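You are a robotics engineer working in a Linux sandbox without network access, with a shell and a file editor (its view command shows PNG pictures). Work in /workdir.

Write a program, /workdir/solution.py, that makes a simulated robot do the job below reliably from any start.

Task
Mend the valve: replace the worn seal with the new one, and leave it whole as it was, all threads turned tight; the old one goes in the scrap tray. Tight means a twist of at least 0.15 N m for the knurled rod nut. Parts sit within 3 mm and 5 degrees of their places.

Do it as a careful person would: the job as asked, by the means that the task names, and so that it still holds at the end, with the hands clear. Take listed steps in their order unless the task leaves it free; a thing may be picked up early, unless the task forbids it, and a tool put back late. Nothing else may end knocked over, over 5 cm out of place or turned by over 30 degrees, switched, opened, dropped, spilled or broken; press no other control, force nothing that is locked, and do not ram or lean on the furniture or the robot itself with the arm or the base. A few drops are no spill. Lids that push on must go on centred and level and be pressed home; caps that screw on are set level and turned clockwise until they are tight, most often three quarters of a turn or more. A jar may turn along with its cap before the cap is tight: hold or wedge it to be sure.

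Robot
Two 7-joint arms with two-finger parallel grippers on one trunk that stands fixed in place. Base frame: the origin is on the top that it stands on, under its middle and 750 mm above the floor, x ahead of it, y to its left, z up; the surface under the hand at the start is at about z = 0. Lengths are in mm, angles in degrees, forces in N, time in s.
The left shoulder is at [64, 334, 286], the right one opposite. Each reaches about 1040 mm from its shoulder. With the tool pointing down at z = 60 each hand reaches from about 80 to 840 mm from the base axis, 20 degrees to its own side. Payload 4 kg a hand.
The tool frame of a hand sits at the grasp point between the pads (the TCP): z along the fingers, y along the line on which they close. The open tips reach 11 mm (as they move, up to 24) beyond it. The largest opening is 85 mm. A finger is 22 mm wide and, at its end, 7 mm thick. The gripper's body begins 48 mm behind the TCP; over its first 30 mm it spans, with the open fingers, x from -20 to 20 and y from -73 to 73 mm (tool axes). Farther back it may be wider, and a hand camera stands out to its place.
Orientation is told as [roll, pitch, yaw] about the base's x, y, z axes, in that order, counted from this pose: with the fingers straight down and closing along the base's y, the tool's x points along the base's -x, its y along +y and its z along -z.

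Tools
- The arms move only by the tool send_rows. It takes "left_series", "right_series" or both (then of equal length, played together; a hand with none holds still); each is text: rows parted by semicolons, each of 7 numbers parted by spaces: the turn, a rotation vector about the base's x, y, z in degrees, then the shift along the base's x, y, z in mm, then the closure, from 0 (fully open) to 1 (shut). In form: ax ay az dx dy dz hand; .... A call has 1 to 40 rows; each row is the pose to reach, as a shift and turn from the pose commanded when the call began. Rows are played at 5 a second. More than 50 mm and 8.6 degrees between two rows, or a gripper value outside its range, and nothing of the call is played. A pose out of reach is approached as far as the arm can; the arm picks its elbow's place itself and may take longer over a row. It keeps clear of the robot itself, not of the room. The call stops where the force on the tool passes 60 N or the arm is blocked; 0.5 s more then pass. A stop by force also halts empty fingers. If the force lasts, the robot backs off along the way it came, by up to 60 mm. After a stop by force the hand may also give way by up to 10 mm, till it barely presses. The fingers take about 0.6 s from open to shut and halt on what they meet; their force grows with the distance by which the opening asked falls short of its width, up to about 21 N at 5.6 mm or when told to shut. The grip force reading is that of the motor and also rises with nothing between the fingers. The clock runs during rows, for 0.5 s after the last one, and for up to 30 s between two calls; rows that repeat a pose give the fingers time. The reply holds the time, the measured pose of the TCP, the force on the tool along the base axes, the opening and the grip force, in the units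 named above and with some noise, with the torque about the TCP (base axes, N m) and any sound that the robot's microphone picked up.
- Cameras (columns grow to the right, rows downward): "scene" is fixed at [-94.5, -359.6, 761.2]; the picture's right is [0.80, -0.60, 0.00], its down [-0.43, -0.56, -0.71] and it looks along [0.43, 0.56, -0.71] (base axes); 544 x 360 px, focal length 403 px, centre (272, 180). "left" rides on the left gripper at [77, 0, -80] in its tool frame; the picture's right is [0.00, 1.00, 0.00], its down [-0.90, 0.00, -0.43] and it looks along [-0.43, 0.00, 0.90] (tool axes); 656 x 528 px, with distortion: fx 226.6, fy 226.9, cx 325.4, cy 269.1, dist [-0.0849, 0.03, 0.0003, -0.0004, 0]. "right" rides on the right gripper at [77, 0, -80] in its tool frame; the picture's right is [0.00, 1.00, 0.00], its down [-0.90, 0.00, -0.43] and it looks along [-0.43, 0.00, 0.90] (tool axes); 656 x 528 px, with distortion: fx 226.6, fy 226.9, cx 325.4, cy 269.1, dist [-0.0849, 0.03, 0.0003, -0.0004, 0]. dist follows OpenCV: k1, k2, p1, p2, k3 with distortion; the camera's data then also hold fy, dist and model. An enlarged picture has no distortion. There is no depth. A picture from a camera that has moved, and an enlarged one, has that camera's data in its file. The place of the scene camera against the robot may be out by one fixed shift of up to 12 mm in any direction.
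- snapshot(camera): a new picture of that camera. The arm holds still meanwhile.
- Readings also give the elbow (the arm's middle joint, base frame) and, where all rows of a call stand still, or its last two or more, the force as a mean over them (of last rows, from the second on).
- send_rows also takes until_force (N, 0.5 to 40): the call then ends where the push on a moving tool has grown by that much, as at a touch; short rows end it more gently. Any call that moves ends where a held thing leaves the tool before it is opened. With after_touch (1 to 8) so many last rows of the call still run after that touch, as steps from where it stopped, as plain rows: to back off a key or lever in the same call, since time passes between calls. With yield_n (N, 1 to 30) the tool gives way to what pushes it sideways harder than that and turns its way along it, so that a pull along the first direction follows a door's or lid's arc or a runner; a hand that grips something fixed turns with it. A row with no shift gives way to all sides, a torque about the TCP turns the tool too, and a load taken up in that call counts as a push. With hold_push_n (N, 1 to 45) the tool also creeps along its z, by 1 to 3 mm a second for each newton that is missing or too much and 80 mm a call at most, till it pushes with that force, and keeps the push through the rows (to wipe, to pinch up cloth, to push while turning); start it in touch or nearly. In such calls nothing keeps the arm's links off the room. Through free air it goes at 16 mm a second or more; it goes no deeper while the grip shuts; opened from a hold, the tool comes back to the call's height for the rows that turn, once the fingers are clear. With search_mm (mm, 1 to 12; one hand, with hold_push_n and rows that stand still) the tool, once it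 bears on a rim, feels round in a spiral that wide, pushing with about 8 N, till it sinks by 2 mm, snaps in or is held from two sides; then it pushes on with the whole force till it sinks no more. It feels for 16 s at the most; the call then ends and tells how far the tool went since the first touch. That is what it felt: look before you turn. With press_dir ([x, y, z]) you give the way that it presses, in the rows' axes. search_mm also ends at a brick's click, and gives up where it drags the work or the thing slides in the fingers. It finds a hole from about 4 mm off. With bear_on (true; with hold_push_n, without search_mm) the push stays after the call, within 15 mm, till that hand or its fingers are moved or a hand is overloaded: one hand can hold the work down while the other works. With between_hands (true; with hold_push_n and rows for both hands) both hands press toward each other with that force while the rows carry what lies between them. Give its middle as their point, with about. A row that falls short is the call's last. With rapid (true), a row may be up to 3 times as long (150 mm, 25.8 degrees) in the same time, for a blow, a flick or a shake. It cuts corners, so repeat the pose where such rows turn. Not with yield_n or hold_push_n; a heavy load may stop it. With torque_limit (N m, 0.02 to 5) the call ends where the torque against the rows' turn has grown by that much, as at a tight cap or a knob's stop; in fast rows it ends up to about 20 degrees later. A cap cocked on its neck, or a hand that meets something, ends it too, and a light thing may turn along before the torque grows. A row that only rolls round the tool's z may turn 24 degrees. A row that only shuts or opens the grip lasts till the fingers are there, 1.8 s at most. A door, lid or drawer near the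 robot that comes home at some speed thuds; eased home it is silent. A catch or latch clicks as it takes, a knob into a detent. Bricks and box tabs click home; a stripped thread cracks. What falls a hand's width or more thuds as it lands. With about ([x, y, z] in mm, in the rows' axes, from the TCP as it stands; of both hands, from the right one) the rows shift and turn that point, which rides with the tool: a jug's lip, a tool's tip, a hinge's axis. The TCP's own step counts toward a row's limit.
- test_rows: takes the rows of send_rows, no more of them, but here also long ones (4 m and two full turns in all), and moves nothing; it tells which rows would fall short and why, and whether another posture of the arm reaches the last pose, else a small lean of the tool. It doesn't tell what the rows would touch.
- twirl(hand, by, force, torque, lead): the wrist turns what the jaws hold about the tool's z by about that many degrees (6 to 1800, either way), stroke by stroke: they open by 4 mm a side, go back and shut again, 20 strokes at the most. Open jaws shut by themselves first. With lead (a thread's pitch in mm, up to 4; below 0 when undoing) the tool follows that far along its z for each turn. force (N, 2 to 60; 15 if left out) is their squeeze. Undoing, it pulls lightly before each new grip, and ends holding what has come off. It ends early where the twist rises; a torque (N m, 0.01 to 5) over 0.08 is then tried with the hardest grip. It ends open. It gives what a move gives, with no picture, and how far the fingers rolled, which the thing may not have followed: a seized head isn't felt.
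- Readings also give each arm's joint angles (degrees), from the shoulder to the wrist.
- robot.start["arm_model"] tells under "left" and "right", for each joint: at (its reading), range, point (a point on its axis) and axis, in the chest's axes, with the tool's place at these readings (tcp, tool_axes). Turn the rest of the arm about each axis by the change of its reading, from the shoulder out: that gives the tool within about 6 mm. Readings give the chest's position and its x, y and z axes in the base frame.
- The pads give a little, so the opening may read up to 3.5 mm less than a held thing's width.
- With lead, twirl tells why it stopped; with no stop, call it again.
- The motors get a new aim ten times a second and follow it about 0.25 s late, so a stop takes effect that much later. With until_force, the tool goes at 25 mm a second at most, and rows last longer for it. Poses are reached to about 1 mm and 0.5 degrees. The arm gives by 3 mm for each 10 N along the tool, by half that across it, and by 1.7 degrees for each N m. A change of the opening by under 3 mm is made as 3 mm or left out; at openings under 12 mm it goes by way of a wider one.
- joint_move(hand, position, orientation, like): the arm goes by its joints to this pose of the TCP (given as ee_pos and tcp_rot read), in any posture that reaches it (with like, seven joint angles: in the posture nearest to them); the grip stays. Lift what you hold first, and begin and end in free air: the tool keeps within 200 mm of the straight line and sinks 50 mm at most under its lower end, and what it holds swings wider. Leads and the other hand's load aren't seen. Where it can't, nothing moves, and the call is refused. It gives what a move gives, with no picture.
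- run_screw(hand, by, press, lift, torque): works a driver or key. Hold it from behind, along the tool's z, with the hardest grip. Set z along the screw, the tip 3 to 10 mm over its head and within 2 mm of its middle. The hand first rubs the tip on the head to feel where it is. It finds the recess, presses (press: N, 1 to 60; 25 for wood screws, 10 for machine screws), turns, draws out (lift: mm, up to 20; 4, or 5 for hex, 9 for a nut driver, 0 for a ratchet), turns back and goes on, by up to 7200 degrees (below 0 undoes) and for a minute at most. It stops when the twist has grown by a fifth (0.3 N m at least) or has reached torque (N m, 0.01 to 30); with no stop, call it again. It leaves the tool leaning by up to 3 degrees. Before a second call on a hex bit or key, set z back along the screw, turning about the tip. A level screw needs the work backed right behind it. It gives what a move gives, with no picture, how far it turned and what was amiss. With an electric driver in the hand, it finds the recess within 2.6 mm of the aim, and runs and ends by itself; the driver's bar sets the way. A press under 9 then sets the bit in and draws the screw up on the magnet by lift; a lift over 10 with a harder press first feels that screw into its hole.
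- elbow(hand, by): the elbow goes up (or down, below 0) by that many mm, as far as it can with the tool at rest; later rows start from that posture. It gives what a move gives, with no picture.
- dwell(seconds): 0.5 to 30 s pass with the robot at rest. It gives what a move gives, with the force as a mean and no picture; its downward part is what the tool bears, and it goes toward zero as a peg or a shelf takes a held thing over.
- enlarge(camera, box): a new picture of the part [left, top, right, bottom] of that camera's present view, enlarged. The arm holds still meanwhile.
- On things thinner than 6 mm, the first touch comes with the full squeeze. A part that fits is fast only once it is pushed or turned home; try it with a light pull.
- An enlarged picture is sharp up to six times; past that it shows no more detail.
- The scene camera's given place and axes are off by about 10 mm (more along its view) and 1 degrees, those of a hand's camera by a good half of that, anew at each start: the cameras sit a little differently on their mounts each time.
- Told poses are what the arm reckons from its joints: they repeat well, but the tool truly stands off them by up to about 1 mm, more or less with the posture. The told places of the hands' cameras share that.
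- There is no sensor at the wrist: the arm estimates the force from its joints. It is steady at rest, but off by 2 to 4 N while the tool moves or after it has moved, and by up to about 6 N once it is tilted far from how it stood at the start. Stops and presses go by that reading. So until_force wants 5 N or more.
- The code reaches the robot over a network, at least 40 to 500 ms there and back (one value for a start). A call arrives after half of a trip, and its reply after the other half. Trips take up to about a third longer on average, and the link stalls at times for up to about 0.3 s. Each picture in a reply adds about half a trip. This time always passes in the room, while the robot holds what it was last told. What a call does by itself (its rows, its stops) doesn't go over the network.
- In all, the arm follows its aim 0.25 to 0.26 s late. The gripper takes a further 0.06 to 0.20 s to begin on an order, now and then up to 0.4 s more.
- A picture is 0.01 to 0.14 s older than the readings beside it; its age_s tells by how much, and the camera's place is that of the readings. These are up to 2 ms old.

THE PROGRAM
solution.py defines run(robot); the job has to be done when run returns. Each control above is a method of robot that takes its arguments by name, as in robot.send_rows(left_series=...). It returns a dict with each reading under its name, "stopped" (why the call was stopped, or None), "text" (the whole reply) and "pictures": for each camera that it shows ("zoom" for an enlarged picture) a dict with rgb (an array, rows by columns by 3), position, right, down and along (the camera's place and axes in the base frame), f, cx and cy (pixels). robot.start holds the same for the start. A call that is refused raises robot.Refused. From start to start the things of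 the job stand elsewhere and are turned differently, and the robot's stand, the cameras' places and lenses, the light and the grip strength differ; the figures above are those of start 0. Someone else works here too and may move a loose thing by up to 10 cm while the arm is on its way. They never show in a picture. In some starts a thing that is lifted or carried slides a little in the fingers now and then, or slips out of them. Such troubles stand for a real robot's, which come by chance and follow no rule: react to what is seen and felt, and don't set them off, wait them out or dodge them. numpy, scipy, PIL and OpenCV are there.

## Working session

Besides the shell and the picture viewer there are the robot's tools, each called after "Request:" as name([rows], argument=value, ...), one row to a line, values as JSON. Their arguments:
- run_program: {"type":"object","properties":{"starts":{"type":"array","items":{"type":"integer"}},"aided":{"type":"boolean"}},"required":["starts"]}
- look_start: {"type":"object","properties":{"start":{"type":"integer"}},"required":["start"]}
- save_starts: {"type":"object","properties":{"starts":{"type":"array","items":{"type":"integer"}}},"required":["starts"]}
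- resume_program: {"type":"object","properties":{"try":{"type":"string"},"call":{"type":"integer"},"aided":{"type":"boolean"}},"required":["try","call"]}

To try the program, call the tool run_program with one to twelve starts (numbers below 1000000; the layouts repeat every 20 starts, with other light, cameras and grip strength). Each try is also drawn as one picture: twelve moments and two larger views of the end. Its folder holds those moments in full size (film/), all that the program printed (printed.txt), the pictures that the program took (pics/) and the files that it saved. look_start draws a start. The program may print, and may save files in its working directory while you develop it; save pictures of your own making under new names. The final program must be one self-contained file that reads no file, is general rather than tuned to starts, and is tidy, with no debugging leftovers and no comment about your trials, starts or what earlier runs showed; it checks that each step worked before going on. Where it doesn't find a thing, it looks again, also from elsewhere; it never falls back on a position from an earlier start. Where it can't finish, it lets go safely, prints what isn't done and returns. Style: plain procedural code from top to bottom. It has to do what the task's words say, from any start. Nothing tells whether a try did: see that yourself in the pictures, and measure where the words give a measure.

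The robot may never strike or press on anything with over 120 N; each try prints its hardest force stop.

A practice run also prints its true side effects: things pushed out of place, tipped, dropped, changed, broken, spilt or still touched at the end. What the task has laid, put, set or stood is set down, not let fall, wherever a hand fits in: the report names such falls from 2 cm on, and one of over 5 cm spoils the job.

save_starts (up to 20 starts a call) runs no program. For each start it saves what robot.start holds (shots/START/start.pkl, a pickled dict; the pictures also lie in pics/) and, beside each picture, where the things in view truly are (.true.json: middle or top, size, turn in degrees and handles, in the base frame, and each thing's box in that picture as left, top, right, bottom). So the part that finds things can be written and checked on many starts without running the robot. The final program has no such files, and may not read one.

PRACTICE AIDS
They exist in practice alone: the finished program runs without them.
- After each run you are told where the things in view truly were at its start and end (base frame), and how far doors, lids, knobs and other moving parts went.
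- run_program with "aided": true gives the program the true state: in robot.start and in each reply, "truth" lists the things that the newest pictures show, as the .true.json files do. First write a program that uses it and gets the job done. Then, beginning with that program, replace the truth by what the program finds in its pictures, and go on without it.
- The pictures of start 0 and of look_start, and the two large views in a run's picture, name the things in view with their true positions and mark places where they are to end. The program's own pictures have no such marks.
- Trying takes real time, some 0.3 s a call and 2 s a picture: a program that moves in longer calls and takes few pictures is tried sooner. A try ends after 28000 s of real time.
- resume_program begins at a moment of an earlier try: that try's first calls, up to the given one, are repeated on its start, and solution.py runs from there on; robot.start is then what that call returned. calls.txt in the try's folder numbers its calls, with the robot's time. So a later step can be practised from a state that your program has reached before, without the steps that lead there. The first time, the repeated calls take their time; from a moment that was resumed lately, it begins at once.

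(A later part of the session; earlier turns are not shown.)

```bash
cd /workdir && ls && ls src dev runs && wc -l src/*.py && cat build.sh
```

```text
build.sh
dev
pics
runs
shots
solution.py
src
src_013
src_016
src_018
start0
tr.py
dev:
drops.sh
e1.py
e2.py
e3.py
e4.py
e5.py
e6.py
e7.py
ed.py
hist.py
hook.py
lg.sh
lg2.sh
lib0.py
lint.py
mkpairs.py
mkset.py
mos.py
pairs.pkl
pk.py
set.pkl
show.py
t1.py
t2.py
t3.py
t4.py
t5.py
t6.py
t7.py
t8.py
t9.py
t9.sh
t9v.py
v0.py
x_drop.py
x_tip.py

runs:
002_start2
003_start0
004_start0
005_start0
006_start0
007_start0
008_start0
009_start1
009_start2
009_start3
009_start4
010_start0
010_start1
010_start4
011_start0
011_start1
011_start2
012_start0
012_start3
012_start5
013_start0
013_start3
013_start5
014_start0
014_start2
014_start4
015_start1
015_start10
015_start6
016_start1
016_start10
016_start6
017_start1
017_start15
017_start16
017_start17
017_start2
017_start4
018_start11
018_start12
018_start13
018_start14
018_start18
018_start7
018_start8
018_start9
019_start27
019_start28
019_start29
019_start31
020_start19
020_start27
020_start28
020_start29
020_start31
020_start32

src:
a_head.py
b_camera.py
b_shapes.py
c_fit.py
d_things.py
e_room.py
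f_arm.py
g_find.py
h_handle.py
i_run.py
   52 src/a_head.py
   81 src/b_camera.py
   47 src/b_shapes.py
  100 src/c_fit.py
   48 src/d_things.py
  128 src/e_room.py
  186 src/f_arm.py
  198 src/g_find.py
  385 src/h_handle.py
  126 src/i_run.py
 1351 total
#!/bin/bash
cd /workdir
python3 - "$@" <<'P'
import glob,sys
parts=[open(f).read().strip('\n') for f in sorted(glob.glob('src/*.py'))]
s='\n\n\n'.join(parts)+'\n'
for extra in sys.argv[1:]: s+=open(f'dev/{extra}.py').read()
compile(s,'solution.py','exec'); open('solution.py','w').write(s); print(len(s.split('\n')),'lines')
P
```

```bash
cd /workdir && cat src/a_head.py src/b_camera.py src/b_shapes.py src/c_fit.py
```

```text
"""Mends the valve: takes it apart, scraps the worn seal, fits the new one and builds the valve up again.

Lengths are in mm and angles in degrees. A pose is a 4 x 4 matrix in the base frame. A hand's pose has z up and
its fingers closing along y; a thing's pose lies in the middle of its underside, with x along its length.
"""
import itertools
from types import SimpleNamespace

import cv2
import numpy as np
from scipy import ndimage
from scipy.optimize import least_squares
from scipy.spatial.transform import Rotation

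X, Y, Z = np.eye(3)
HANDS = ("left", "right")
NUTS = ("first nut", "second nut")
REACH = (255.0, 690.0)      # from the shoulder, with the fingers pointing down
TWIST = 120.0               # how far the wrist turns either way from its middle
HIGH = 400.0                # a hand at this height is above everything on the table
LOOK = 150.0                # height from which a thing is measured before it is gripped
WRIST = 310.0               # from the TCP to the middle of the wrist
ROD_TOP, NEEDLE_TOP = 100.0, 72.0
THREAD = 6.0                # how far a nut goes down its rod
LEAD = 2 * TWIST / 360      # how far it goes in one stroke, at a pitch of 1 mm
TRAY_FLOOR, PLATE = 4.0, 6.0
NUT_OPENING = 31.0
NUT_SQUEEZE = 13.5          # an opening that gives some 30 N: the pads then slip at twice the twist asked for
TILTS = (0, 30, 60, 90, 115, 150, 180)     # from which a fallen part's pose is sought
LEANS = (-30, -15, 0, 20, 40, 60)          # of a hand that takes a fallen part; above zero its camera rises
TIPPING = 68                # how far a hand leans at most to set a part down
CELL = 10.0                 # of the room's height map
AREA = (0.0, 780.0, -560.0, 560.0)

COLOURS = {                 # ranges of hue, saturation and brightness
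    "mat": ((120, 188), (0.24, 0.6), (0.15, 9)),
    "white": ((0, 360), (0, 0.24), (0.55, 9)),
    "dark": ((0, 360), (0, 0.24), (0, 0.85)),
    "brass": ((34, 75), (0.45, 1), (0.2, 9)),
    "brown": ((8, 42), (0.35, 1), (0.2, 9)),
    "blue": ((195, 245), (0.5, 1), (0.2, 9)),
    "red": ((335, 372), (0.5, 1), (0.3, 9)),
}


class Mishap(Exception):
    """A step did not work."""


FAILURES = (Mishap, ValueError, cv2.error)      # the latter two come of pictures that show nothing to fit


# ---------------------------------------------------------------- poses and cameras

def wrap(angle):
    return (angle + 180.0) % 360.0 - 180.0


def turn(axis, degrees):
    return Rotation.from_rotvec(np.asarray(axis, float) * degrees, degrees=True).as_matrix()


def frame(position, axes=np.eye(3)):
    pose = np.eye(4)
    pose[:3, :3], pose[:3, 3] = axes, position
    return pose


def upright(position, yaw):
    return frame(position, turn(Z, yaw))


def at_height(pose, z):
    return frame([*pose[:2, 3], z], pose[:3, :3])


def carry_points(pose, points):
    return np.asarray(points, float) @ pose[:3, :3].T + pose[:3, 3]


def heading(pose):
    return np.degrees(np.arctan2(pose[1, 0], pose[0, 0]))


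def distance(pose, other):
    """Between two poses, as seen from above."""
    return np.linalg.norm(pose[:2, 3] - other[:2, 3])


def make_view(picture, pose):
    """A picture with its lens, taken by a camera at that pose."""
    return {"pose": pose, "rgb": picture["rgb"], "dist": picture.get("dist"),
            "focal": np.array([picture["f"], picture.get("fy", picture["f"])]),
            "centre": np.array([picture["cx"], picture["cy"]]) - 0.5}


def project(view, points):
    """Pixel places of base-frame points; what is behind the camera lands far outside."""
    local = (np.asarray(points, float) - view["pose"][:3, 3]) @ view["pose"][:3, :3]
    ray = local[..., :2] / np.maximum(local[..., 2:], 1e-3)
    ray = np.where(local[..., 2:] > 1e-3, np.clip(ray, -30.0, 30.0), 30.0)
    if view["dist"] is not None:
        k1, k2, p1, p2, k3 = view["dist"]
        x, y = ray[..., 0], ray[..., 1]
        r2 = x * x + y * y
        gain = 1 + r2 * (k1 + r2 * (k2 + r2 * k3))
        ray = np.stack([x * gain + 2 * p1 * x * y + p2 * (r2 + 2 * x * x),
                        y * gain + p1 * (r2 + 2 * y * y) + 2 * p2 * x * y], -1)
    return ray * view["focal"] + view["centre"]


def sample(image, pixels):
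    """Values of an image at pixel places (rows by columns by 2), zero outside it."""
    return cv2.remap(image, pixels.astype(np.float32), None, cv2.INTER_LINEAR)


def pixels_per_mm(view, point):
    return view["focal"][0] / ((point - view["pose"][:3, 3]) @ view["pose"][:3, 2])


def coloured(view, colour, any_light=False):
    """1 where the picture has that colour, else 0. Brightness counts against the mat's."""
    hue, saturation, value = cv2.split(cv2.cvtColor(cv2.GaussianBlur(view["rgb"], (0, 0), 0.7) / np.float32(255),
                                                    cv2.COLOR_RGB2HSV))

    def tinted(hues, saturations, _):
        return ((hue - hues[0]) % 360 <= hues[1] - hues[0]) & (saturation >= saturations[0]) & (saturation <= saturations[1])

    mask, (dimmest, brightest) = tinted(*COLOURS[colour]), COLOURS[colour][2]
    if not any_light:
        value /= np.median(np.append(value[tinted(*COLOURS["mat"])], 0.5))
        mask &= (value >= dimmest) & (value <= brightest)
    return mask.astype(np.float32)
# ---------------------------------------------------------------- shapes
# A shape is a list of edge points: place, direction, a face normal that must look at the camera, and one that must not.

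def rim(length, width, corner, degrees):
    """The points of a rounded rectangle whose outward normals lie at those angles, and the normals."""
    normals = np.array([turn(Z, angle + 1e-4) @ X for angle in degrees])
    return np.sign(normals) * [length / 2 - corner, width / 2 - corner, 0] + corner * normals, normals


def loop(length, width, corner, centre, up, out=0.0):
    """A level edge, seen from where the face with the normal up * z + out * outward is seen."""
    both = np.hstack(rim(length, width, corner, range(361)))
    run = np.r_[0, np.cumsum(np.linalg.norm(np.diff(both[:, :3], axis=0), axis=1))]
    marks = np.linspace(0, run[-1], max(20, int(run[-1] / 1.5)), endpoint=False)
    points, normals = np.hsplit(np.stack([np.interp(marks, run, column) for column in both.T], 1), 2)
    return np.stack([points + centre, np.cross(Z, normals), up * Z + out * normals, 0 * normals], 1)


def ring(diameter, centre, up, out=0.0):
    return loop(diameter, diameter, diameter / 2, centre, up, out)


def prism(length, width, corner, low, high, chamfer):
    """An upright body with rounded corners and chamfered rims, as it shows from above."""
    flanks = [[point + z * Z, Z, turn(Z, way) @ normal, turn(Z, -way) @ normal]
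              for point, normal in zip(*rim(length, width, corner, range(5, 360, 10)))
              for z in np.arange(low + chamfer + 0.75, high - chamfer, 1.5) for way in (-5, 5)]
    return np.vstack([loop(length - 2 * chamfer, width - 2 * chamfer, corner - chamfer, high * Z, 1),
                      loop(length, width, corner, (high - chamfer) * Z, 1, 1), flanks,
                      loop(length, width, corner, (low + chamfer) * Z, 0, 1)])


def drum(diameter, low, high, chamfer):
    return prism(diameter, diameter, diameter / 2, low, high, chamfer)


def hole(diameter, centre):
    return np.vstack([ring(diameter + 1.8, centre, 1), ring(diameter, centre - 0.9 * Z, 1, -1)])


def block(height, bore):
    top = height * Z
    return np.vstack([prism(70, 44, 4.5, 0, height, 0.5), hole(bore, top), hole(6.5, top + 26 * X), hole(6.5, top - 26 * X)])


def moved(shape, shift, axes=np.eye(3)):
    return shape @ axes.T + np.array([shift, [0, 0, 0], [0, 0, 0], [0, 0, 0]])
# ---------------------------------------------------------------- fitting shapes to the edges of a picture

def edge_field(view):
    """Edge strength (0 to 1) and direction of each pixel, as a vector of twice the edge normal's angle."""
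    if "edges" not in view:
        light = np.log(cv2.GaussianBlur(view["rgb"].astype(np.float32), (0, 0), 1.1) + 25.0)
        gx, gy = cv2.Scharr(light, -1, 1, 0) / 32, cv2.Scharr(light, -1, 0, 1) / 32
        power = (gx * gx + gy * gy).sum(2)
        noise = np.sqrt(np.median(power))
        strength = np.sqrt(power)
        gain = (strength / (strength + 6 * noise + 0.01)) ** 2 / (power + 1e-9)
        view["edges"] = np.dstack([(gx * gx - gy * gy).sum(2) * gain, (2 * gx * gy).sum(2) * gain]).astype(np.float32)
    return view["edges"]


def blurred_field(view, blur):
    if blur not in view:
        view[blur] = cv2.GaussianBlur(edge_field(view), (0, 0), blur)
    return view[blur]


def seen_edges(view, shape, pose):
    """The shape's edge points that face the camera, and their normals in the picture."""
    eye = carry_points(np.linalg.inv(pose), view["pose"][:3, 3]) - shape[:, 0]
    eye /= np.linalg.norm(eye, axis=1, keepdims=True)
    edges = shape[((eye * shape[:, 2]).sum(1) > 0) & ((eye * shape[:, 3]).sum(1) <= 0)]
    points = carry_points(pose, edges[:, 0])
    along = project(view, points + 0.1 * edges[:, 1] @ pose[:3, :3].T) - project(view, points)
    along /= np.linalg.norm(along, axis=1, keepdims=True) + 1e-9
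    return points, along[:, ::-1] * [1, -1]


def edge_response(field, pixels, normals):
    doubled = np.stack([normals[:, 0] ** 2 - normals[:, 1] ** 2, 2 * normals[:, 0] * normals[:, 1]], -1)
    return (sample(field, pixels) * doubled).sum(-1)


def twisted(pose, axes, step):
    """The pose shifted along, and turned at its own origin about, the given axes."""
    return frame(pose[:3, 3] + axes @ step[:3], turn(axes @ step[3:], 1.0) @ pose[:3, :3])


def search_shape(view, shape, pose, axes, spans, grain):
    """The best pose on a grid that reaches spans (three in mm, three in degrees) each way from the given one."""
    field = blurred_field(view, round(max(0.5, 0.55 * grain * pixels_per_mm(view, pose[:3, 3])), 1))
    reach = np.linalg.norm(shape[:, 0] - shape[:, 0].mean(0), axis=1).mean()
    steps = [grain] * 3 + [np.degrees(grain / reach)] * 3
    ticks = [np.linspace(-span, span, 2 * int(np.ceil(span / step)) + 1) for span, step in zip(spans, steps)]
    shifts = np.array(list(itertools.product(*ticks[:3])))
    best, best_score = pose, -np.inf
    for angles in itertools.product(*ticks[3:]):
        turned = twisted(pose, axes, np.array([0, 0, 0, *angles]))
        points, normals = seen_edges(view, shape, turned)
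        every = max(1, len(points) // 200)
        pixels = project(view, points[::every] + (shifts @ axes.T)[:, None])
        scores = edge_response(field, pixels, normals[::every]).mean(1)
        if scores.max() > best_score:
            best_score = scores.max()
            best = frame(turned[:3, 3] + axes @ shifts[scores.argmax()], turned[:3, :3])
    return best


def edge_errors(view, shape, pose, axes, free, width):
    """For each edge point, how the free shifts and turns move it across its edge, and last how far off the picture's
    edge lies, sought within about width. All in pixels, and weighted by how clear that edge is."""
    points, normals = seen_edges(view, shape, pose)
    pixels, own = project(view, points), carry_points(np.linalg.inv(pose), points)
    offsets = np.linspace(-2.5, 2.5, 21)[:, None] * width
    response = edge_response(edge_field(view), pixels + offsets[..., None] * normals, normals).clip(0) ** 2
    weights = response * np.exp(-0.5 * (offsets / width) ** 2)
    total = weights.sum(0)
    nudged = [project(view, carry_points(twisted(pose, axes, 0.01 * np.eye(6)[k]), own)) for k in free]
    columns = [((shifted - pixels) * normals).sum(1) / 0.01 for shifted in nudged] + [(weights * offsets).sum(0) / (total + 1e-9)]
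    return (np.array(columns) * np.sqrt(total / (total + 0.15))).T


def refine_shape(views, shape, pose, axes, free, grain):
    """Draws the shape's edges onto the pictures', by those of the six shifts and turns that are free."""
    for power in np.linspace(1, 0, 18):
        rows = np.vstack([edge_errors(view, shape, pose, axes, free, max(0.6 * grain * pixels_per_mm(view, pose[:3, 3]), 1) ** power)
                          for view in views])
        slopes, step = rows[:, :-1], np.zeros(6)
        step[free] = np.linalg.solve(slopes.T @ slopes + np.eye(len(free)), slopes.T @ rows[:, -1])
        pose = twisted(pose, axes, 1.4 * step)
    return pose


def match(view, shape, pose):
    """The share of the shape's edges that the picture shows."""
    points, normals = seen_edges(view, shape, pose)
    offsets = np.linspace(-1, 1, 5)[:, None, None] * max(1.0, 0.2 * pixels_per_mm(view, pose[:3, 3]))
    response = edge_response(edge_field(view), project(view, points) + offsets * normals, normals).max(0)
    return float((response / 0.25).clip(0, 1).mean())


def fit_shape(view, shape, pose, spans, axes=np.eye(3), grain=1.2):
    """The shape's pose in a picture, within spans of the given one, and how well it matches there."""
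    pose = search_shape(view, shape, pose, axes, spans, grain)
    pose = refine_shape([view], shape, pose, axes, np.flatnonzero(spans), grain)
    return pose, match(view, shape, pose)
```

```bash
cd /workdir && cat src/d_things.py src/e_room.py src/f_arm.py
```

```text
# ---------------------------------------------------------------- the things

def thing(shape, colour, size, face, boxes=None):
    """shape: its edges as it stands; face: edge points on top of it that show its colour; boxes: the room that it
    takes, each as x, y, length, width and height."""
    return SimpleNamespace(shape=shape, colour=colour, size=np.array(size, float), face=face[:, 0], seat=None,
                           round=size[0] == size[1], boxes=boxes or [(0, 0, *size)])


def part(shape, colour, size, face, seat, pinch, grasp, holds, below=None, mark=None):
    """A thing that comes off the valve. seat: its place there; pinch: its width in the fingers; grasp: the TCP's
    height over its underside; holds: points at which it can be gripped when it has fallen, first its bulk's middle;
    below: its shape upside down, if that is another; mark: the diameter of a ring that shows only on its top (1) or
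    its underside (-1). Its solid has its edges from all sides."""
    item = thing(shape, colour, size, face)
    item.seat, item.pinch, item.grasp, item.holds, item.mark = seat, pinch, grasp, np.array(holds, float), mark
    item.solid = np.vstack([shape, moved(shape if below is None else below, size[2] * Z, turn(X, 180))])
    item.either_way = below is None
    return item


NUT = np.vstack([drum(21.8, 2.5, 14, 0.3), hole(6.3, 14 * Z)])
NUT_BELOW = np.vstack([drum(21.8, 0, 11.5, 0.3), ring(15.7, 14 * Z, 1), ring(16, 13.8 * Z, 1, 1), hole(6.3, 14 * Z)])
NUT_TOP = np.vstack([ring(20.6, 14 * Z, 1), hole(6.3, 14 * Z)])
SEAL = np.vstack([drum(28, 0, 14, 0.7), hole(5.2, 14 * Z)])
PISTON = np.vstack([drum(30, 0, 9.7, 0.9), drum(12, 9.7, 29, 0.9)])
PISTON_BELOW = np.vstack([drum(30, 19.3, 29, 0.9), hole(5.3, 29 * Z)])
VALVE = np.vstack([moved(NUT_TOP, [26, 0, 90]), moved(NUT_TOP, [-26, 0, 90]), ring(10.2, 90 * Z, 1),
                   loop(69.5, 43.5, 4, 90 * Z, 1)])
THINGS = {
    "valve": thing(VALVE, "dark", (124, 80, 104), loop(30, 32, 8, 90 * Z, 1),
                   [(0, 0, 124, 80, PLATE), (0, 0, 90, 40, 30), (0, 0, 14, 84, 42), (0, 0, 72, 44, 46),
                    (0, 0, 7, 7, NEEDLE_TOP), (26, 0, 7, 7, ROD_TOP), (-26, 0, 7, 7, ROD_TOP)]),
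    "tray": thing(loop(128, 102, 2, 40 * Z, 1), "red", (128, 102, 40), loop(90, 64, 8, 40 * Z, 1),
                  [(0, 0, 128, 102, TRAY_FLOOR), (61, 0, 6, 102, 40), (-61, 0, 6, 102, 40),
                   (0, 48, 128, 6, 40), (0, -48, 128, 6, 40)]),
    **{name: part(NUT, "white", (22, 22, 14), ring(15, 14 * Z, 1), (x, 0, 90), pinch=22, grasp=27,
                  holds=[8 * Z], below=NUT_BELOW, mark=(15.7, -1))
       for name, x in zip(NUTS, (26, -26))},
    "cover": part(block(16, 12.6), "dark", (70, 44, 16), loop(40, 32, 8, 16 * Z, 1), (0, 0, 74), pinch=44, grasp=27,
                  holds=[(x, 0, 8) for x in (0, -24, 24)]),
    "piston": part(PISTON, "brass", (30, 30, 29), ring(6, 29 * Z, 1), (0, 0, 61), pinch=12, grasp=40,
                   holds=[5 * Z, 23 * Z], below=PISTON_BELOW),
    "barrel": part(block(28, 30.5), "blue", (70, 44, 28), loop(40, 38, 8, 28 * Z, 1), (0, 0, 46), pinch=44, grasp=32,
                   holds=[(x, 0, 14) for x in (0, -24, 24)], below=block(28, 28.5), mark=(32.8, 1)),
    **{name: part(SEAL, colour, (28, 28, 14), ring(18, 14 * Z, 1), (0, 0, 42), pinch=28, grasp=30, holds=[7 * Z])
       for name, colour in (("worn seal", "brown"), ("new seal", "white"))},
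}
# ---------------------------------------------------------------- the room

def floor_points(spacing):
    xs, ys = np.arange(AREA[0], AREA[1] + 1, spacing), np.arange(AREA[2], AREA[3] + 1, spacing)
    return np.stack([*np.meshgrid(xs, ys, indexing="ij"), np.zeros((len(xs), len(ys)))], -1)


def covered(pose, length, width, margin=0.0):
    """The map's cells within margin of a rectangle."""
    outside = np.abs(carry_points(np.linalg.inv(upright(pose[:3, 3], heading(pose))), floor_points(CELL))[..., :2])
    return np.linalg.norm((outside - [length / 2, width / 2]).clip(0), axis=-1) <= margin


def map_room(job):
    """Heights of what stands on the table beside the job's own things: space is free where the mat shows through it."""
    floor, views = floor_points(CELL), survey_views(job)
    rooms = [cv2.distanceTransform(coloured(view, "mat").astype(np.uint8), cv2.DIST_L2, 3) for view in views]
    solid = floor[..., 0] > 20
    solid &= ~covered(np.eye(4), 0, 0, 110)
    for hand in HANDS:
        solid &= ~covered(frame([*job.shoulder[hand], 0]), 0, 0, 90)
    for name, pose in job.where.items():
        solid &= ~covered(pose, *THINGS[name].size[:2], 15 + THINGS[name].size[2] / 4)
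    job.room = np.zeros(solid.shape)
    for z in np.arange(12.0, 320.0, 14.0):
        for view, room in zip(views, rooms):
            depth = (floor + z * Z - view["pose"][:3, 3]) @ view["pose"][:3, 2]
            solid &= sample(room, project(view, floor + z * Z)) * depth / view["focal"][0] < 0.6 * CELL
        job.room[solid] = z + 14.0
        solid = ndimage.binary_dilation(solid, np.ones((3, 3)))
    if "valve" in job.where:
        away = np.linalg.norm(floor[..., :2] - job.where["valve"][:2, 3], axis=-1)
        job.room = np.minimum(job.room, 60 + 2 * (away - 110).clip(0))
    robot_parts = [(np.eye(4), 0, 0, 50, 100), (np.eye(4), 150, 56, 0, 135), (np.eye(4), 0, 0, 25, 700)]
    robot_parts += [(frame([*job.shoulder[hand], 0]), 0, 0, 55, 700) for hand in HANDS]
    for pose, length, width, margin, height in robot_parts:
        job.room = np.maximum(job.room, height * covered(pose, length, width, margin))


def boxes(job, without=None):
    """The job's things as boxes that stand on the table: pose, length, width and height."""
    poses = {**job.where, **{name: seat_of(job, name) for name in job.inside if "valve" in job.where}}
    return [(at_height(pose @ frame([x, y, 0]), 0), length, width, pose[2, 3] + height)
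            for name, pose in poses.items() if name != without for x, y, length, width, height in THINGS[name].boxes]


def heights(job, without=None):
    """The room's map with the job's things where they are now."""
    return np.max([job.room] + [height * covered(pose, length, width, 4) for pose, length, width, height in boxes(job, without)], 0)


def gap(obstacles, points):
    """How far the nearest of the points is from boxes; below zero inside one."""
    outside = np.array([np.abs((points - pose[:3, 3]) @ pose[:3, :3]) - [length / 2, width / 2, height]
                        for pose, length, width, height in obstacles])
    return (np.linalg.norm(outside.clip(0), axis=-1) + outside.max(-1).clip(None, 0)).min()


def seat_of(job, name):
    return job.where["valve"] @ frame(THINGS[name].seat)


def footing(job, point):
    """The height of what a part lies on at a point: the tray's floor, the valve's plate or the mat."""
    for name, level in (("tray", TRAY_FLOOR), ("valve", PLATE)):
        if name in job.where:
            inside = np.abs(carry_points(np.linalg.inv(job.where[name]), point)) < THINGS[name].size / 2
            if inside[:2].all():
                return level
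    return 0.0


def slopes(tops):
    """The map with a steep slope round everything, so that room to the side counts like room above."""
    away = np.linalg.norm(np.mgrid[-3:4, -3:4], axis=0) * CELL
    return ndimage.grey_dilation(np.where(tops > 0, tops, -100.0), footprint=away < 3.3 * CELL,
                                 structure=-4 * (away - CELL).clip(0), mode="nearest")


def height_at(tops, points):
    cells = (points[..., :2] - [AREA[0], AREA[2]]) / CELL
    return ndimage.map_coordinates(tops, np.moveaxis(cells, -1, 0), order=1, mode="nearest")


def hand_points(opening):
    """Points on the underside of a hand: finger tips, fingers, knuckles, camera, body and wrist."""
    half = opening / 2
    fingers = [[x, side * y, z] for side in (-1, 1) for x in (-11, -4, 4, 11)
               for y, z in ((half, -24), (half + 7, -24), (half + 10, -12), (half + 22, 0), (half + 26, 12))]
    layers = [(-20, 20, 73, 25), (-105, -40, 25, 58), (-45, 45, 45, 80)] + [(-55, 55, 60, z) for z in range(120, 381, 40)]
    return np.array(fingers + [[x, y, z] for near, far, half, z in layers
                               for x in np.linspace(near, far, 6) for y in np.linspace(-half, half, 9)])


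def laden_points(job, hand):
    """The points of a hand as it is now, and of what it holds."""
    points = hand_points(job.now[hand + "_gripper_width"])
    return np.vstack([points, carry_points(job.grip, THINGS[job.held].solid[::7, 0])]) if job.held else points


def clearance(ground, pose, points):
    placed = carry_points(pose, points)
    return (placed[:, 2] - height_at(ground, placed)).min()


def likely_places(job, views, name, last=None):
    """Places where the pictures agree on a patch of the thing's colour and size with mat round it, likeliest first.
    What the fingers or the rest of the room hide does not count."""
    item, spacing = THINGS[name], 4.0
    floor = floor_points(spacing)
    points = floor + min(0.7 * item.size[2], 20.0) * Z
    shown, mat, seen = np.zeros((3, *floor.shape[:2]), np.float32)
    for view in views:
        pixels, past_fingers = project(view, points), np.ones(view["rgb"].shape[:2], np.float32)
        past_fingers[int(1.12 * view["centre"][1]):] = 0
        rays = np.linspace(points, (points + view["pose"][:3, 3]) / 2, 16)
        in_sight = sample(past_fingers, pixels) * (rays[..., 2] > height_at(job.room, rays)).all(0)
        shown += in_sight * sample(coloured(view, item.colour), pixels)
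        mat += in_sight * sample(coloured(view, "mat"), pixels)
        seen += in_sight
    radius = np.sqrt(item.size[0] * item.size[1]) / 2 / spacing
    core, whole, beside = (ndimage.gaussian_filter(layer / (seen + 0.3), width * radius, mode="constant")
                           for layer, width in ((shown, 0.5), (shown, 1.8), (mat, 1.8)))
    score = (core - whole) * (beside + 0.1)
    peaks = (score == ndimage.maximum_filter(score, int(2 * radius) + 3)) & (score > 0.03)
    if last is not None:
        score /= 1 + (np.linalg.norm(floor[..., :2] - last[:2], axis=-1) / 150) ** 2
    return floor[peaks][np.argsort(-score[peaks])]
# ---------------------------------------------------------------- moving the hands

def ask(job, control, **arguments):
    try:
        reply = getattr(job.robot, control)(**arguments)
    except job.robot.Refused as refusal:
        raise Mishap(f"{control} was refused: {refusal}")
    job.now.update(reply)
    return reply


def measured(job, hand):
    return frame(job.now[hand + "_ee_pos"], Rotation.from_euler("xyz", job.now[hand + "_tcp_rot"], True).as_matrix())


def polar(job, hand, point):
    """Distance from the shoulder, and the hand's yaw there when its wrist is in the middle of its range."""
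    x, y = point[:2] - job.shoulder[hand]
    return np.hypot(x, y), 180.0 + np.degrees(np.arctan2(y, x))


def wrist_of(pose):
    return carry_points(pose, WRIST * Z)


def twist_of(job, hand, pose):
    return wrap(heading(pose) - polar(job, hand, wrist_of(pose))[1])


def hand_pose(job, hand, point, twist=0.0):
    return upright(point, polar(job, hand, np.asarray(point))[1] + twist)


def reaches(job, hand, point, margin=0.0):
    return REACH[0] + margin <= polar(job, hand, point)[0] <= REACH[1] - margin


def within_reach(job, hand, point):
    radius = polar(job, hand, point)[0]
    near = np.clip(radius, REACH[0] + 20, REACH[1] - 130) / radius
    return np.r_[job.shoulder[hand] + near * (point[:2] - job.shoulder[hand]), point[2]]


def raised(job, hand, pose, z):
    """The pose at a height, or as near below it as the wrist allows so far from the shoulder."""
    out = polar(job, hand, wrist_of(pose))[0] - 275
    return at_height(pose, min(z, 100 + np.sqrt(max(420 ** 2 - out ** 2, 50 ** 2))))


def series(job, hand, poses):
    """Poses as the rows of a call, by the name of their argument."""
    start, rows, spin = job.aim[hand], [], np.zeros(3)
    for pose in poses:
        before, spin = spin, Rotation.from_matrix(pose[:3, :3] @ start[:3, :3].T).as_rotvec(degrees=True)
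        if spin @ before < -90 ** 2:
            spin *= 1 - 360 / np.linalg.norm(spin)
        rows.append(" ".join(f"{v:.3f}" for v in (*spin, *(pose[:3, 3] - start[:3, 3]), 1 - job.opening[hand] / 85)))
    return {hand + "_series": "; ".join(rows)}


def play(job, hand, poses, **options):
    """Sends poses as rows and keeps track of the pose that the arm is aiming at. Tells whether it was stopped."""
    reply = ask(job, "send_rows", **series(job, hand, poses), **options)
    if "on the row's line" in reply["text"] and "until_force" in options:
        job.aim[hand] = at_height(poses[-1], measured(job, hand)[2, 3])
    elif reply["stopped"] or "hold_push_n" in options or "out of reach" in reply["text"]:
        job.aim[hand] = measured(job, hand)
    else:
        job.aim[hand] = poses[-1]
    if "out of reach" in reply["text"]:
        raise Mishap(f"the {hand} hand fell short of its goal")
    if reply["stopped"] and ("left the tool" in reply["stopped"] or not options):
        raise Mishap(f"the {hand} hand stopped: {reply['stopped']}")
    return bool(reply["stopped"])


def set_jaws(job, hand, opening):
    job.opening[hand] = opening
    play(job, hand, [job.aim[hand]] * 3)


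def route(job, hand, start, goal):
    """Poses from start to goal. The wrist goes along an arc round the shoulder and turns within its range."""
    ends = []
    for pose in (start, goal):
        lean = Rotation.from_matrix(turn(Z, -heading(pose)) @ pose[:3, :3]).as_rotvec(degrees=True)
        ends.append(np.r_[polar(job, hand, wrist_of(pose)), pose[2, 3], twist_of(job, hand, pose), lean])
    change = ends[1] - ends[0]
    length = np.linalg.norm([change[0], np.radians(change[1]) * max(ends[0][0], ends[1][0]), change[2]])
    spin = abs(change[1] + change[3]) + np.linalg.norm(change[4:])
    swing = WRIST * np.radians(np.linalg.norm(change[4:]) + spin * np.sqrt(1 - min(start[2, 2], goal[2, 2], 1) ** 2))
    poses = []
    for radius, yaw, z, twist, *lean in np.linspace(ends[0], ends[1], int(max((length + swing) / 35, spin / 8)) + 2)[1:]:
        axes = turn(Z, yaw + twist) @ turn(lean, 1.0)
        poses.append(frame([*(job.shoulder[hand] - (radius * turn(Z, yaw) @ X + WRIST * axes[:, 2])[:2]), z], axes))
    return poses


def glide(job, hand, goal):
    """Moves through free air. What the arm then reads corrects the tracked aim, a little or, if far off, wholly."""
    poses = route(job, hand, job.aim[hand], goal) + [goal]
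    for first in range(0, len(poses), 40):
        play(job, hand, poses[first:first + 40])
    error = measured(job, hand)[:3, 3] - goal[:3, 3]
    spin = Rotation.from_matrix(measured(job, hand)[:3, :3] @ goal[:3, :3].T).as_rotvec(degrees=True)
    job.aim[hand] = twisted(goal, np.eye(3), np.r_[error, spin] * np.where(np.abs(np.r_[error, spin]) > 1.2, 1.0, 0.25))


def feel_to(job, hand, z, force, step):
    """Goes straight up or down to a height, or until it touches. Tells whether it touched."""
    start = job.aim[hand]
    count = min(39, int(abs(z - start[2, 3]) / step) + 1)
    levels = [*np.linspace(start[2, 3], z, count + 1)[1:], z]
    return play(job, hand, [at_height(start, level) for level in levels], until_force=force)


def free_level(job, hand, start, goal, ground):
    """The lowest height at which the hand and its load pass from above start to above goal."""
    points = laden_points(job, hand)
    way = [at_height(start, 0)] + route(job, hand, at_height(start, 0), at_height(goal, 0))
    return min(HIGH, 15 - min(clearance(ground, pose, points) for pose in way))


def way_over(job, hand, goal):
    """The poses above the hand and above a goal between which it clears everything."""
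    start = job.aim[hand]
    level = max(start[2, 3], goal[2, 3], free_level(job, hand, start, goal, slopes(heights(job))))
    return raised(job, hand, start, level), raised(job, hand, goal, level)


def travel(job, hand, goal):
    """Rises as far as the way needs, goes across and comes down at the goal, while the other hand stands aside."""
    for other in HANDS:
        if other != hand:
            stand_aside(job, other)
    lifted, above = way_over(job, hand, goal)
    if lifted[2, 3] > job.aim[hand][2, 3] + 3:
        glide(job, hand, lifted)
    glide(job, hand, above)
    low = min(above[2, 3], max(goal[2, 3], free_level(job, hand, goal, goal, slopes(heights(job)))))
    if above[2, 3] > low + 0.1:
        glide(job, hand, at_height(goal, low))
    if low > goal[2, 3] + 0.1 and feel_to(job, hand, goal[2, 3], 10, 5):
        raise Mishap(f"something is in the way of the {hand} hand")


def can_travel(job, hand, goal):
    """Tells whether the arm gets to a goal from above, and up from it again."""
    poses = [job.aim[hand], *way_over(job, hand, at_height(goal, goal[2, 3] + 50)), goal, raised(job, hand, goal, 200)]
    way = [pose for start, end in zip(poses, poses[1:]) for pose in route(job, hand, start, end)]
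    way = way[::-(len(way) // 40 + 1)][::-1]
    return "every row is in reach" in ask(job, "test_rows", **series(job, hand, way))["text"]


def rise(job, hand):
    """Goes straight up and then, if need be, to where it can point down from above everything."""
    start = job.aim[hand]
    leaning = start[2, 2] < 0.99
    if not leaning or start[2, 3] < 140:
        glide(job, hand, raised(job, hand, start, 200 if leaning else HIGH))
    if leaning or job.aim[hand][2, 3] < HIGH - 10:
        nearer = within_reach(job, hand, np.r_[start[:2, 3], HIGH])
        glide(job, hand, hand_pose(job, hand, nearer, twist_of(job, hand, start)))


def straighten(job, hand, point):
    """Goes up and then, by its joints, to a point high over the table, with the elbow up and the wrist in its middle."""
    rise(job, hand)
    goal = hand_pose(job, hand, np.r_[point, HIGH])
    bearing = polar(job, hand, goal[:3, 3])[1] - 180
    ask(job, "joint_move", hand=hand, position=goal[:3, 3].tolist(), orientation=[0, 0, float(heading(goal))],
        like=[float(bearing if hand == "right" else -bearing), 10, 0, 100, 0, 70, 0])
    job.aim[hand] = goal


def stand_aside(job, hand):
    aside = job.shoulder[hand] + [310, np.copysign(170, job.shoulder[hand][1])]
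    if np.linalg.norm(job.aim[hand][:3, 3] - [*aside, HIGH]) > 10:
        straighten(job, hand, aside)


def clear_hands(job):
    for hand in HANDS:
        rise(job, hand)
    for hand in HANDS:
        stand_aside(job, hand)
```

```bash
cd /workdir && cat src/g_find.py src/i_run.py
```

```text
# ---------------------------------------------------------------- finding things

def survey_views(job):
    return [make_view(picture, pose @ job.mount[hand]) for hand, pose, picture in job.survey]


def survey(job):
    """Pictures of the whole table from high above, by both hands."""
    job.survey = []
    for hand in sorted(HANDS, key=lambda hand: hand == job.main):
        side = np.sign(job.shoulder[hand][1])
        for x, y in ((480, 330), (520, 40), (300, 60), (170, -40)):
            travel(job, hand, hand_pose(job, hand, [x, side * y, HIGH]))
            job.survey.append((hand, measured(job, hand), ask(job, "snapshot", camera=hand)["pictures"][hand]))


def close_up(job, hand, centre, radius):
    """An enlarged picture of what lies within radius of a point."""
    view = make_view(job.robot.start["pictures"][hand], measured(job, hand) @ job.mount[hand])
    size = np.array(view["rgb"].shape[1::-1])
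    half = size * np.clip(radius * pixels_per_mm(view, centre) / size[1], 1 / 12, 1 / 2)
    middle = np.clip(project(view, centre), half, size - half)
    box = np.r_[middle - half, middle + half].round().astype(int).tolist()
    return make_view(ask(job, "enlarge", camera=hand, box=box)["pictures"]["zoom"], view["pose"])


def view_of(job, hand, item, pose, spans):
    middle = item.shape[:, 0].mean(0)
    radius = np.linalg.norm(item.shape[:, 0] - middle, axis=1).max() + max(spans[:3]) + 4
    return close_up(job, hand, carry_points(pose, middle), radius)


def has_colour(view, colour, points):
    return sample(coloured(view, colour, True), project(view, points)[None]).mean() > 0.4


def look(job, hand, name, pose, spans, axes=np.eye(3), grain=1.2, hidden=False):
    """The thing's pose if a close-up shows it within spans of the given pose, else None. In the valve or in the
    fingers it is partly hidden, and cannot be mistaken for something else."""
    item = THINGS[name]
    view = view_of(job, hand, item, pose, spans)
    pose, quality = fit_shape(view, item.shape, pose, spans, axes, grain)
    return pose if (quality > 0.45 if hidden else quality > 0.7 and has_colour(view, item.colour, carry_points(pose, item.face))) else None


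def hand_for(job, point):
    """The main hand if it reaches the point, else the other."""
    return max(HANDS, key=lambda hand: (reaches(job, hand, point), hand == job.main))


def viewpoint(job, hand, place, offset, twist):
    """The hand's pose at an offset from a place on the table, in its own axes, or as near to that as it reaches."""
    point = carry_points(hand_pose(job, hand, np.r_[place[:2], 0], twist), offset)
    return hand_pose(job, hand, within_reach(job, hand, point), twist)


def on_bare_mat(view, points):
    """The share of points that the picture shows on bare mat, whose tint is the same in light and shade."""
    if "bare" not in view:
        light = np.log(cv2.GaussianBlur(view["rgb"].astype(np.float32), (0, 0), 1.1) + 8.0)
        tint = light[..., 1] - light[..., 0]
        usual = np.median(np.append(tint[coloured(view, "mat") > 0], 0.5))
        view["bare"] = (np.abs(tint - usual) < 0.12 * usual).astype(np.float32)
    return sample(view["bare"], project(view, points)[None]).mean()


def likeness(views, item, pose):
    """How well a part at a pose accounts for pictures: by its colour, its edges, no mat inside it and its mark."""
    rims = item.solid[item.solid[:, 2, :2].any(1) & ~item.solid[:, 3].any(1)]
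    if not has_colour(views[0], item.colour, carry_points(pose, 0.7 * rims[:, 0] + 0.3 * item.holds[0])):
        return 0.0
    inside = carry_points(pose, rims[:, 0] - rims[:, 2])
    score = np.mean([match(view, item.solid, pose) - on_bare_mat(view, inside) for view in views])
    if item.mark and abs(pose[2, 2]) > 0.75:
        diameter, end = item.mark
        rings = np.vstack([ring(diameter, item.size[2] * Z, 1), ring(diameter, 0 * Z, -1)])
        score -= 0.3 * ((match(views[-1], rings, pose) > 0.27) != (end * pose[2, 2] > 0))
    return score


def recognise(views, item, expected, span):
    """The pose that fits pictures of a part best, however it lies within span of where it is expected, and its
    likeness. The first picture is from straight above; a second one tells a lean and a height."""
    solid, grain, fits = moved(item.solid, -item.holds[0]), max(1.5, span / 8), []
    for tilt, spin, yaw in itertools.product(TILTS, (0,) if item.round else (0, 90), (0, 90, 180, 270)):
        level = tilt % 180 == 0
        if (item.either_way and tilt > 90) or (level and spin + yaw > (0 if item.round else 90)):
            continue
        axes = turn(Z, yaw) @ turn(Y, tilt) @ turn(Z, spin)
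        pose = frame(expected[:3, 3] - (solid[:, 0] @ axes[2]).min() * Z, axes)
        pose = search_shape(views[0], solid, pose, np.eye(3), [span, span, 0, 0, 0, 0 if level and item.round else 45], grain)
        fits.append((refine_shape(views, solid, pose, np.eye(3), [0, 1, 5], grain), 0.0))
        if len(views) > 1:
            pose = search_shape(views[1], solid, pose, np.eye(3), [0, 0, 30, 0, 0, 0], grain)
        fits.append((refine_shape(views, solid, pose, np.eye(3), range(6), grain), 0.08))
    fits = [(pose @ frame(-item.holds[0]), doubt + 0.02 * (1 - pose[:3, 2] @ expected[:3, 2])) for pose, doubt in fits]
    return max(((pose, likeness(views, item, pose) - doubt) for pose, doubt in fits), key=lambda fit: fit[1])


def blank_out(job, view, name):
    """Wipes the edges of look-alikes whose places are known out of a picture."""
    for other, pose in {**{nut: seat_of(job, nut) for nut in NUTS if nut in job.inside}, **job.where}.items():
        item = THINGS[other]
        if item.round and item.colour == THINGS[name].colour:
            top = carry_points(pose, item.size[2] * Z)
            radius = (item.size[0] / 2 + 1.5) * pixels_per_mm(view, top)
            cv2.circle(edge_field(view), project(view, top).astype(int).tolist(), int(radius), 0, -1)
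    return view


def examine(job, name, place, aside=0):
    """Looks at a place from high above. Gives the thing's pose that fits best there, and its likeness. A part that
    may have fallen is looked at from nearer as well."""
    hand, item = hand_for(job, place), THINGS[name]
    span = 15 + item.size[0] / 4
    travel(job, hand, viewpoint(job, hand, place, (77, 0, HIGH), aside))
    view = view_of(job, hand, item, frame(place), [span])
    if not (item.seat and name in job.lost):
        spans = [span, span, 0 if hand in job.calibrated else 8, 0, 0, 0 if item.round else 90]
        pose, quality = fit_shape(view, item.shape, frame(place), spans, grain=span / 15)
        return at_height(pose, 0), quality * has_colour(view, item.colour, carry_points(pose, item.face))

    def resting(point):
        return frame([*point[:2], max(place[2], footing(job, point))], job.lost[name][:3, :3])

    pose, score = recognise([blank_out(job, view, name)], item, resting(place), span)
    if score < 0.4:
        return pose, score
    expected, ground = resting(carry_points(pose, item.holds[0])), slopes(heights(job))
    goals = [viewpoint(job, hand, expected[:3, 3], (0, 0, LOOK + place[2]), twist + aside) for twist in (0, -90, 90)]
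    goals = [at_height(goal, max(goal[2, 3], free_level(job, hand, goal, goal, ground))) for goal in goals]
    travel(job, hand, min(goals, key=lambda goal: 3 * goal[2, 3] - distance(goal @ job.mount[hand], job.where["valve"])))
    nearer = view_of(job, hand, item, frame(expected[:3, 3]), [20])
    return recognise([view, blank_out(job, nearer, name)], item, expected, 8)


def views_round(job, place):
    """Pictures of a place from high above, from three sides."""
    hand, views = hand_for(job, place), []
    for twist in (-90, 0, 90):
        travel(job, hand, viewpoint(job, hand, place, HIGH * Z, twist))
        picture = ask(job, "snapshot", camera=hand)["pictures"][hand]
        views.append(make_view(picture, measured(job, hand) @ job.mount[hand]))
    return views


def find(job, name):
    """Gives a thing's pose. It is sought near where it was lost or by the survey at hand, and then by new surveys."""
    last, seat = job.lost[name][:3, 3] if name in job.lost else None, THINGS[name].seat
    for attempt in range(3):
        if attempt:
            survey(job)
        views = survey_views(job) if attempt or last is None else views_round(job, last)
        places = [place for place in likely_places(job, views, name, last)
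                  if np.linalg.norm(place) > 70 and any(reaches(job, hand, place, -110) for hand in HANDS)
                  and all(np.linalg.norm(place[:2] - job.shoulder[hand]) > 60 for hand in HANDS)
                  and all(distance(frame(place), pose) > 15 for other, pose in job.where.items() if other != "tray")]
        places = places[:7 + 2 * attempt]
        if seat and name in job.lost:
            places[1:1] = carry_points(job.where["valve"], [[x, 0, seat[2] + 25] for x in (0, 26, -26)])
        best, needed = None, 0.65
        for place in places:
            pose, score = examine(job, name, place, (0, 25, -25)[(attempt + job.tries) % 3])
            if score > needed and height_at(job.room, pose[None, :3, 3])[0] < 40:
                best, needed = pose, score
            if score > 0.78:
                break
        if best is not None:
            return best
    raise Mishap(f"the {name} is not to be found")


def calibrate(job, hand):
    """Looks at the valve from all round. Only one mount of the camera and one valve pose agree with all the views."""
    valve, nuts = job.where["valve"], [[26, 0, 104], [-26, 0, 104]]
    sights = []
    for offset, twist in (((0, 60, 260), 0), ((0, -60, 260), 0), ((50, 0, 260), -90), ((0, 0, 146), -TWIST),
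                          ((0, 0, 146), -40), ((0, 0, 146), 40), ((0, 0, 146), TWIST), ((0, 0, 260), 90)):
        travel(job, hand, viewpoint(job, hand, valve[:3, 3], offset, twist))
        view = close_up(job, hand, carry_points(valve, 100 * Z), 55)
        pose, quality = fit_shape(view, VALVE, valve, [20, 20, 14, 0, 0, 2], grain=1.8)
        if quality > 0.7:
            sights.append((view, project(view, carry_points(pose, nuts))))

    def misfit(guess):
        points, change = carry_points(upright([*guess[6:8], 0], guess[8]), nuts), frame(guess[:3], turn(guess[3:6], 1.0))
        errors = [(project(dict(view, pose=view["pose"] @ change), points) - pixels) / pixels_per_mm(view, points[0])
                  for view, pixels in sights]
        return np.r_[np.ravel(errors) / 0.2, guess[:3] / 5, guess[3:6] / 0.6]

    if len(sights) >= 6:
        result = least_squares(misfit, np.r_[np.zeros(6), valve[:2, 3], heading(valve)], loss="soft_l1")
        if np.median(np.abs(result.fun)) < 1.5:
            job.mount[hand] = job.mount[hand] @ frame(result.x[:3], turn(result.x[3:6], 1.0))
            job.where["valve"] = upright([*result.x[6:8], 0], result.x[8])
            job.calibrated.add(hand)
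            return
    raise Mishap(f"the {hand} camera's views of the valve don't agree")
# ---------------------------------------------------------------- the job

APART = ("first nut", "second nut", "cover", "piston", "barrel", "worn seal")
TOGETHER = ("new seal", "barrel", "piston", "cover", "first nut", "second nut")


def begin(robot):
    job = SimpleNamespace(robot=robot, now=dict(robot.start), main="left", held=None, holder=None, grip=None,
                          where={}, lost={}, inside=set(APART), tries=0, chance=np.random.default_rng(0), survey=[],
                          room=None, aim={}, opening={}, mount={}, shoulder={}, calibrated=set())
    for hand in HANDS:
        picture = robot.start["pictures"][hand]
        axes = Rotation.from_matrix(np.array([picture["right"], picture["down"], picture["along"]]).T).as_matrix()
        job.aim[hand], job.opening[hand] = measured(job, hand), 85
        job.mount[hand] = np.linalg.inv(job.aim[hand]) @ frame(picture["position"], axes)
        job.shoulder[hand] = np.add(robot.start["arm_model"][hand]["point"][0], robot.start["chest position"])[:2]
    return job


def get_ready(job, _):
    """Finds the valve, the tray and the new seal, chooses the hand that does the work and calibrates the cameras."""
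    job.where, job.room = {}, np.zeros(floor_points(CELL).shape[:2])
    clear_hands(job)
    survey(job)
    for name in ("valve", "tray", "new seal"):
        job.where[name] = find(job, name)
    map_room(job)
    valve, tray, seal = (job.where[name][:3, 3] for name in ("valve", "tray", "new seal"))
    job.main = max(HANDS, key=lambda hand: (reaches(job, hand, valve, 30), reaches(job, hand, tray, 15),
                                            reaches(job, hand, seal, 15), polar(job, hand, valve)[0]))
    for hand in sorted(HANDS, key=lambda hand: hand == job.main):
        calibrate(job, hand)
    for name in ("tray", "new seal"):
        pose, quality = examine(job, name, job.where[name][:3, 3])
        if quality < 0.7:
            raise Mishap(f"the {name} is not where it was")
        job.where[name] = pose
    map_room(job)


def take_off(job, name):
    if name in job.inside:
        (unscrew if name.endswith("nut") else draw_off)(job, name)
        park(job, job.main, [job.main])


def scrap(job, name):
    """Sets the worn seal down in the tray, with whichever hand reaches it."""
    tray = job.where["tray"]
    hand = hand_for(job, tray[:3, 3])
    if name in job.where and footing(job, job.where[name][:3, 3]) == TRAY_FLOOR:
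        return
    if name in job.inside:
        draw_off(job, name)
        if hand != job.main:
            park(job, job.main, HANDS)
    if not job.held:
        fetch(job, hand, name)
    travel(job, hand, at_height(hand_at(job, hand, name, tray, 0, (90, 270)), LOOK))
    seen = look(job, hand, "tray", tray, [15, 15, 0, 0, 0, 9], grain=2)
    if seen is None:
        lose(job, "tray", tray, "is not where it was")
    job.where["tray"] = seen
    set_down(job, hand, hand_at(job, hand, name, at_height(seen, TRAY_FLOOR), 0, (90, 270)))
    place = job.where.pop(name)
    if look(job, hand, "tray", seen, [15, 15, 0, 0, 0, 9], grain=2) is None:
        job.lost[name] = place
        lose(job, "tray", seen, "is not where it was")
    if look(job, hand, name, place, [15, 15, 0, 0, 0, 0], hidden=True) is None:
        lose(job, name, place, "does not show in the tray")


def put_on(job, name):
    if name in job.inside:
        travel(job, job.main, at_height(over_seat(job, name), LOOK))
        if height_in_valve(job, name, 3, 6) > 1.5:
            take_off(job, name)
    if name.endswith("nut"):
        if name not in job.inside:
            start_nut(job, name)
        tighten(job, name)
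    elif name not in job.inside:
        insert(job, name)
    height = height_in_valve(job, name, 0, 6)
    if abs(height) > 1.5:
        raise Mishap(f"the {name} sits {height:.1f} mm off its seat")


def recover(job):
    """Frees the hands after a mishap and finds again whatever is not where it should be."""
    free_hands(job)
    for name in sorted(job.lost, key=lambda name: name != "tray"):
        if name == "tray":
            job.where[name] = find(job, name)
        elif not (distance(job.lost[name], seat_of(job, name)) < 15 and in_seat(job, name)):
            put_right(job, name)
        del job.lost[name]


def attempt(job, step, name):
    """Does a step, and again after each mishap. Tells whether it is done."""
    for job.tries in range(7):
        try:
            if job.tries:
                recover(job)
            step(job, name)
            return True
        except FAILURES as mishap:
            print(f"Mishap: {mishap}.")
    return False


def run(robot):
    job = begin(robot)
    steps = [(get_ready, "things")] + [(take_off, name) for name in APART[:-1]] + [(scrap, APART[-1])]
    steps += [(put_on, name) for name in TOGETHER]
    while steps and attempt(job, *steps[0]):
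        steps.pop(0)
    try:
        free_hands(job)
    except FAILURES as mishap:
        print(f"The hands are not clear: {mishap}.")
    if steps:
        print("Not done: " + "; ".join(f"{step.__name__.replace('_', ' ')} the {name}" for step, name in steps) + ".")
    else:
        print("The valve is mended, its nuts are tight and the worn seal is in the scrap tray.")
```

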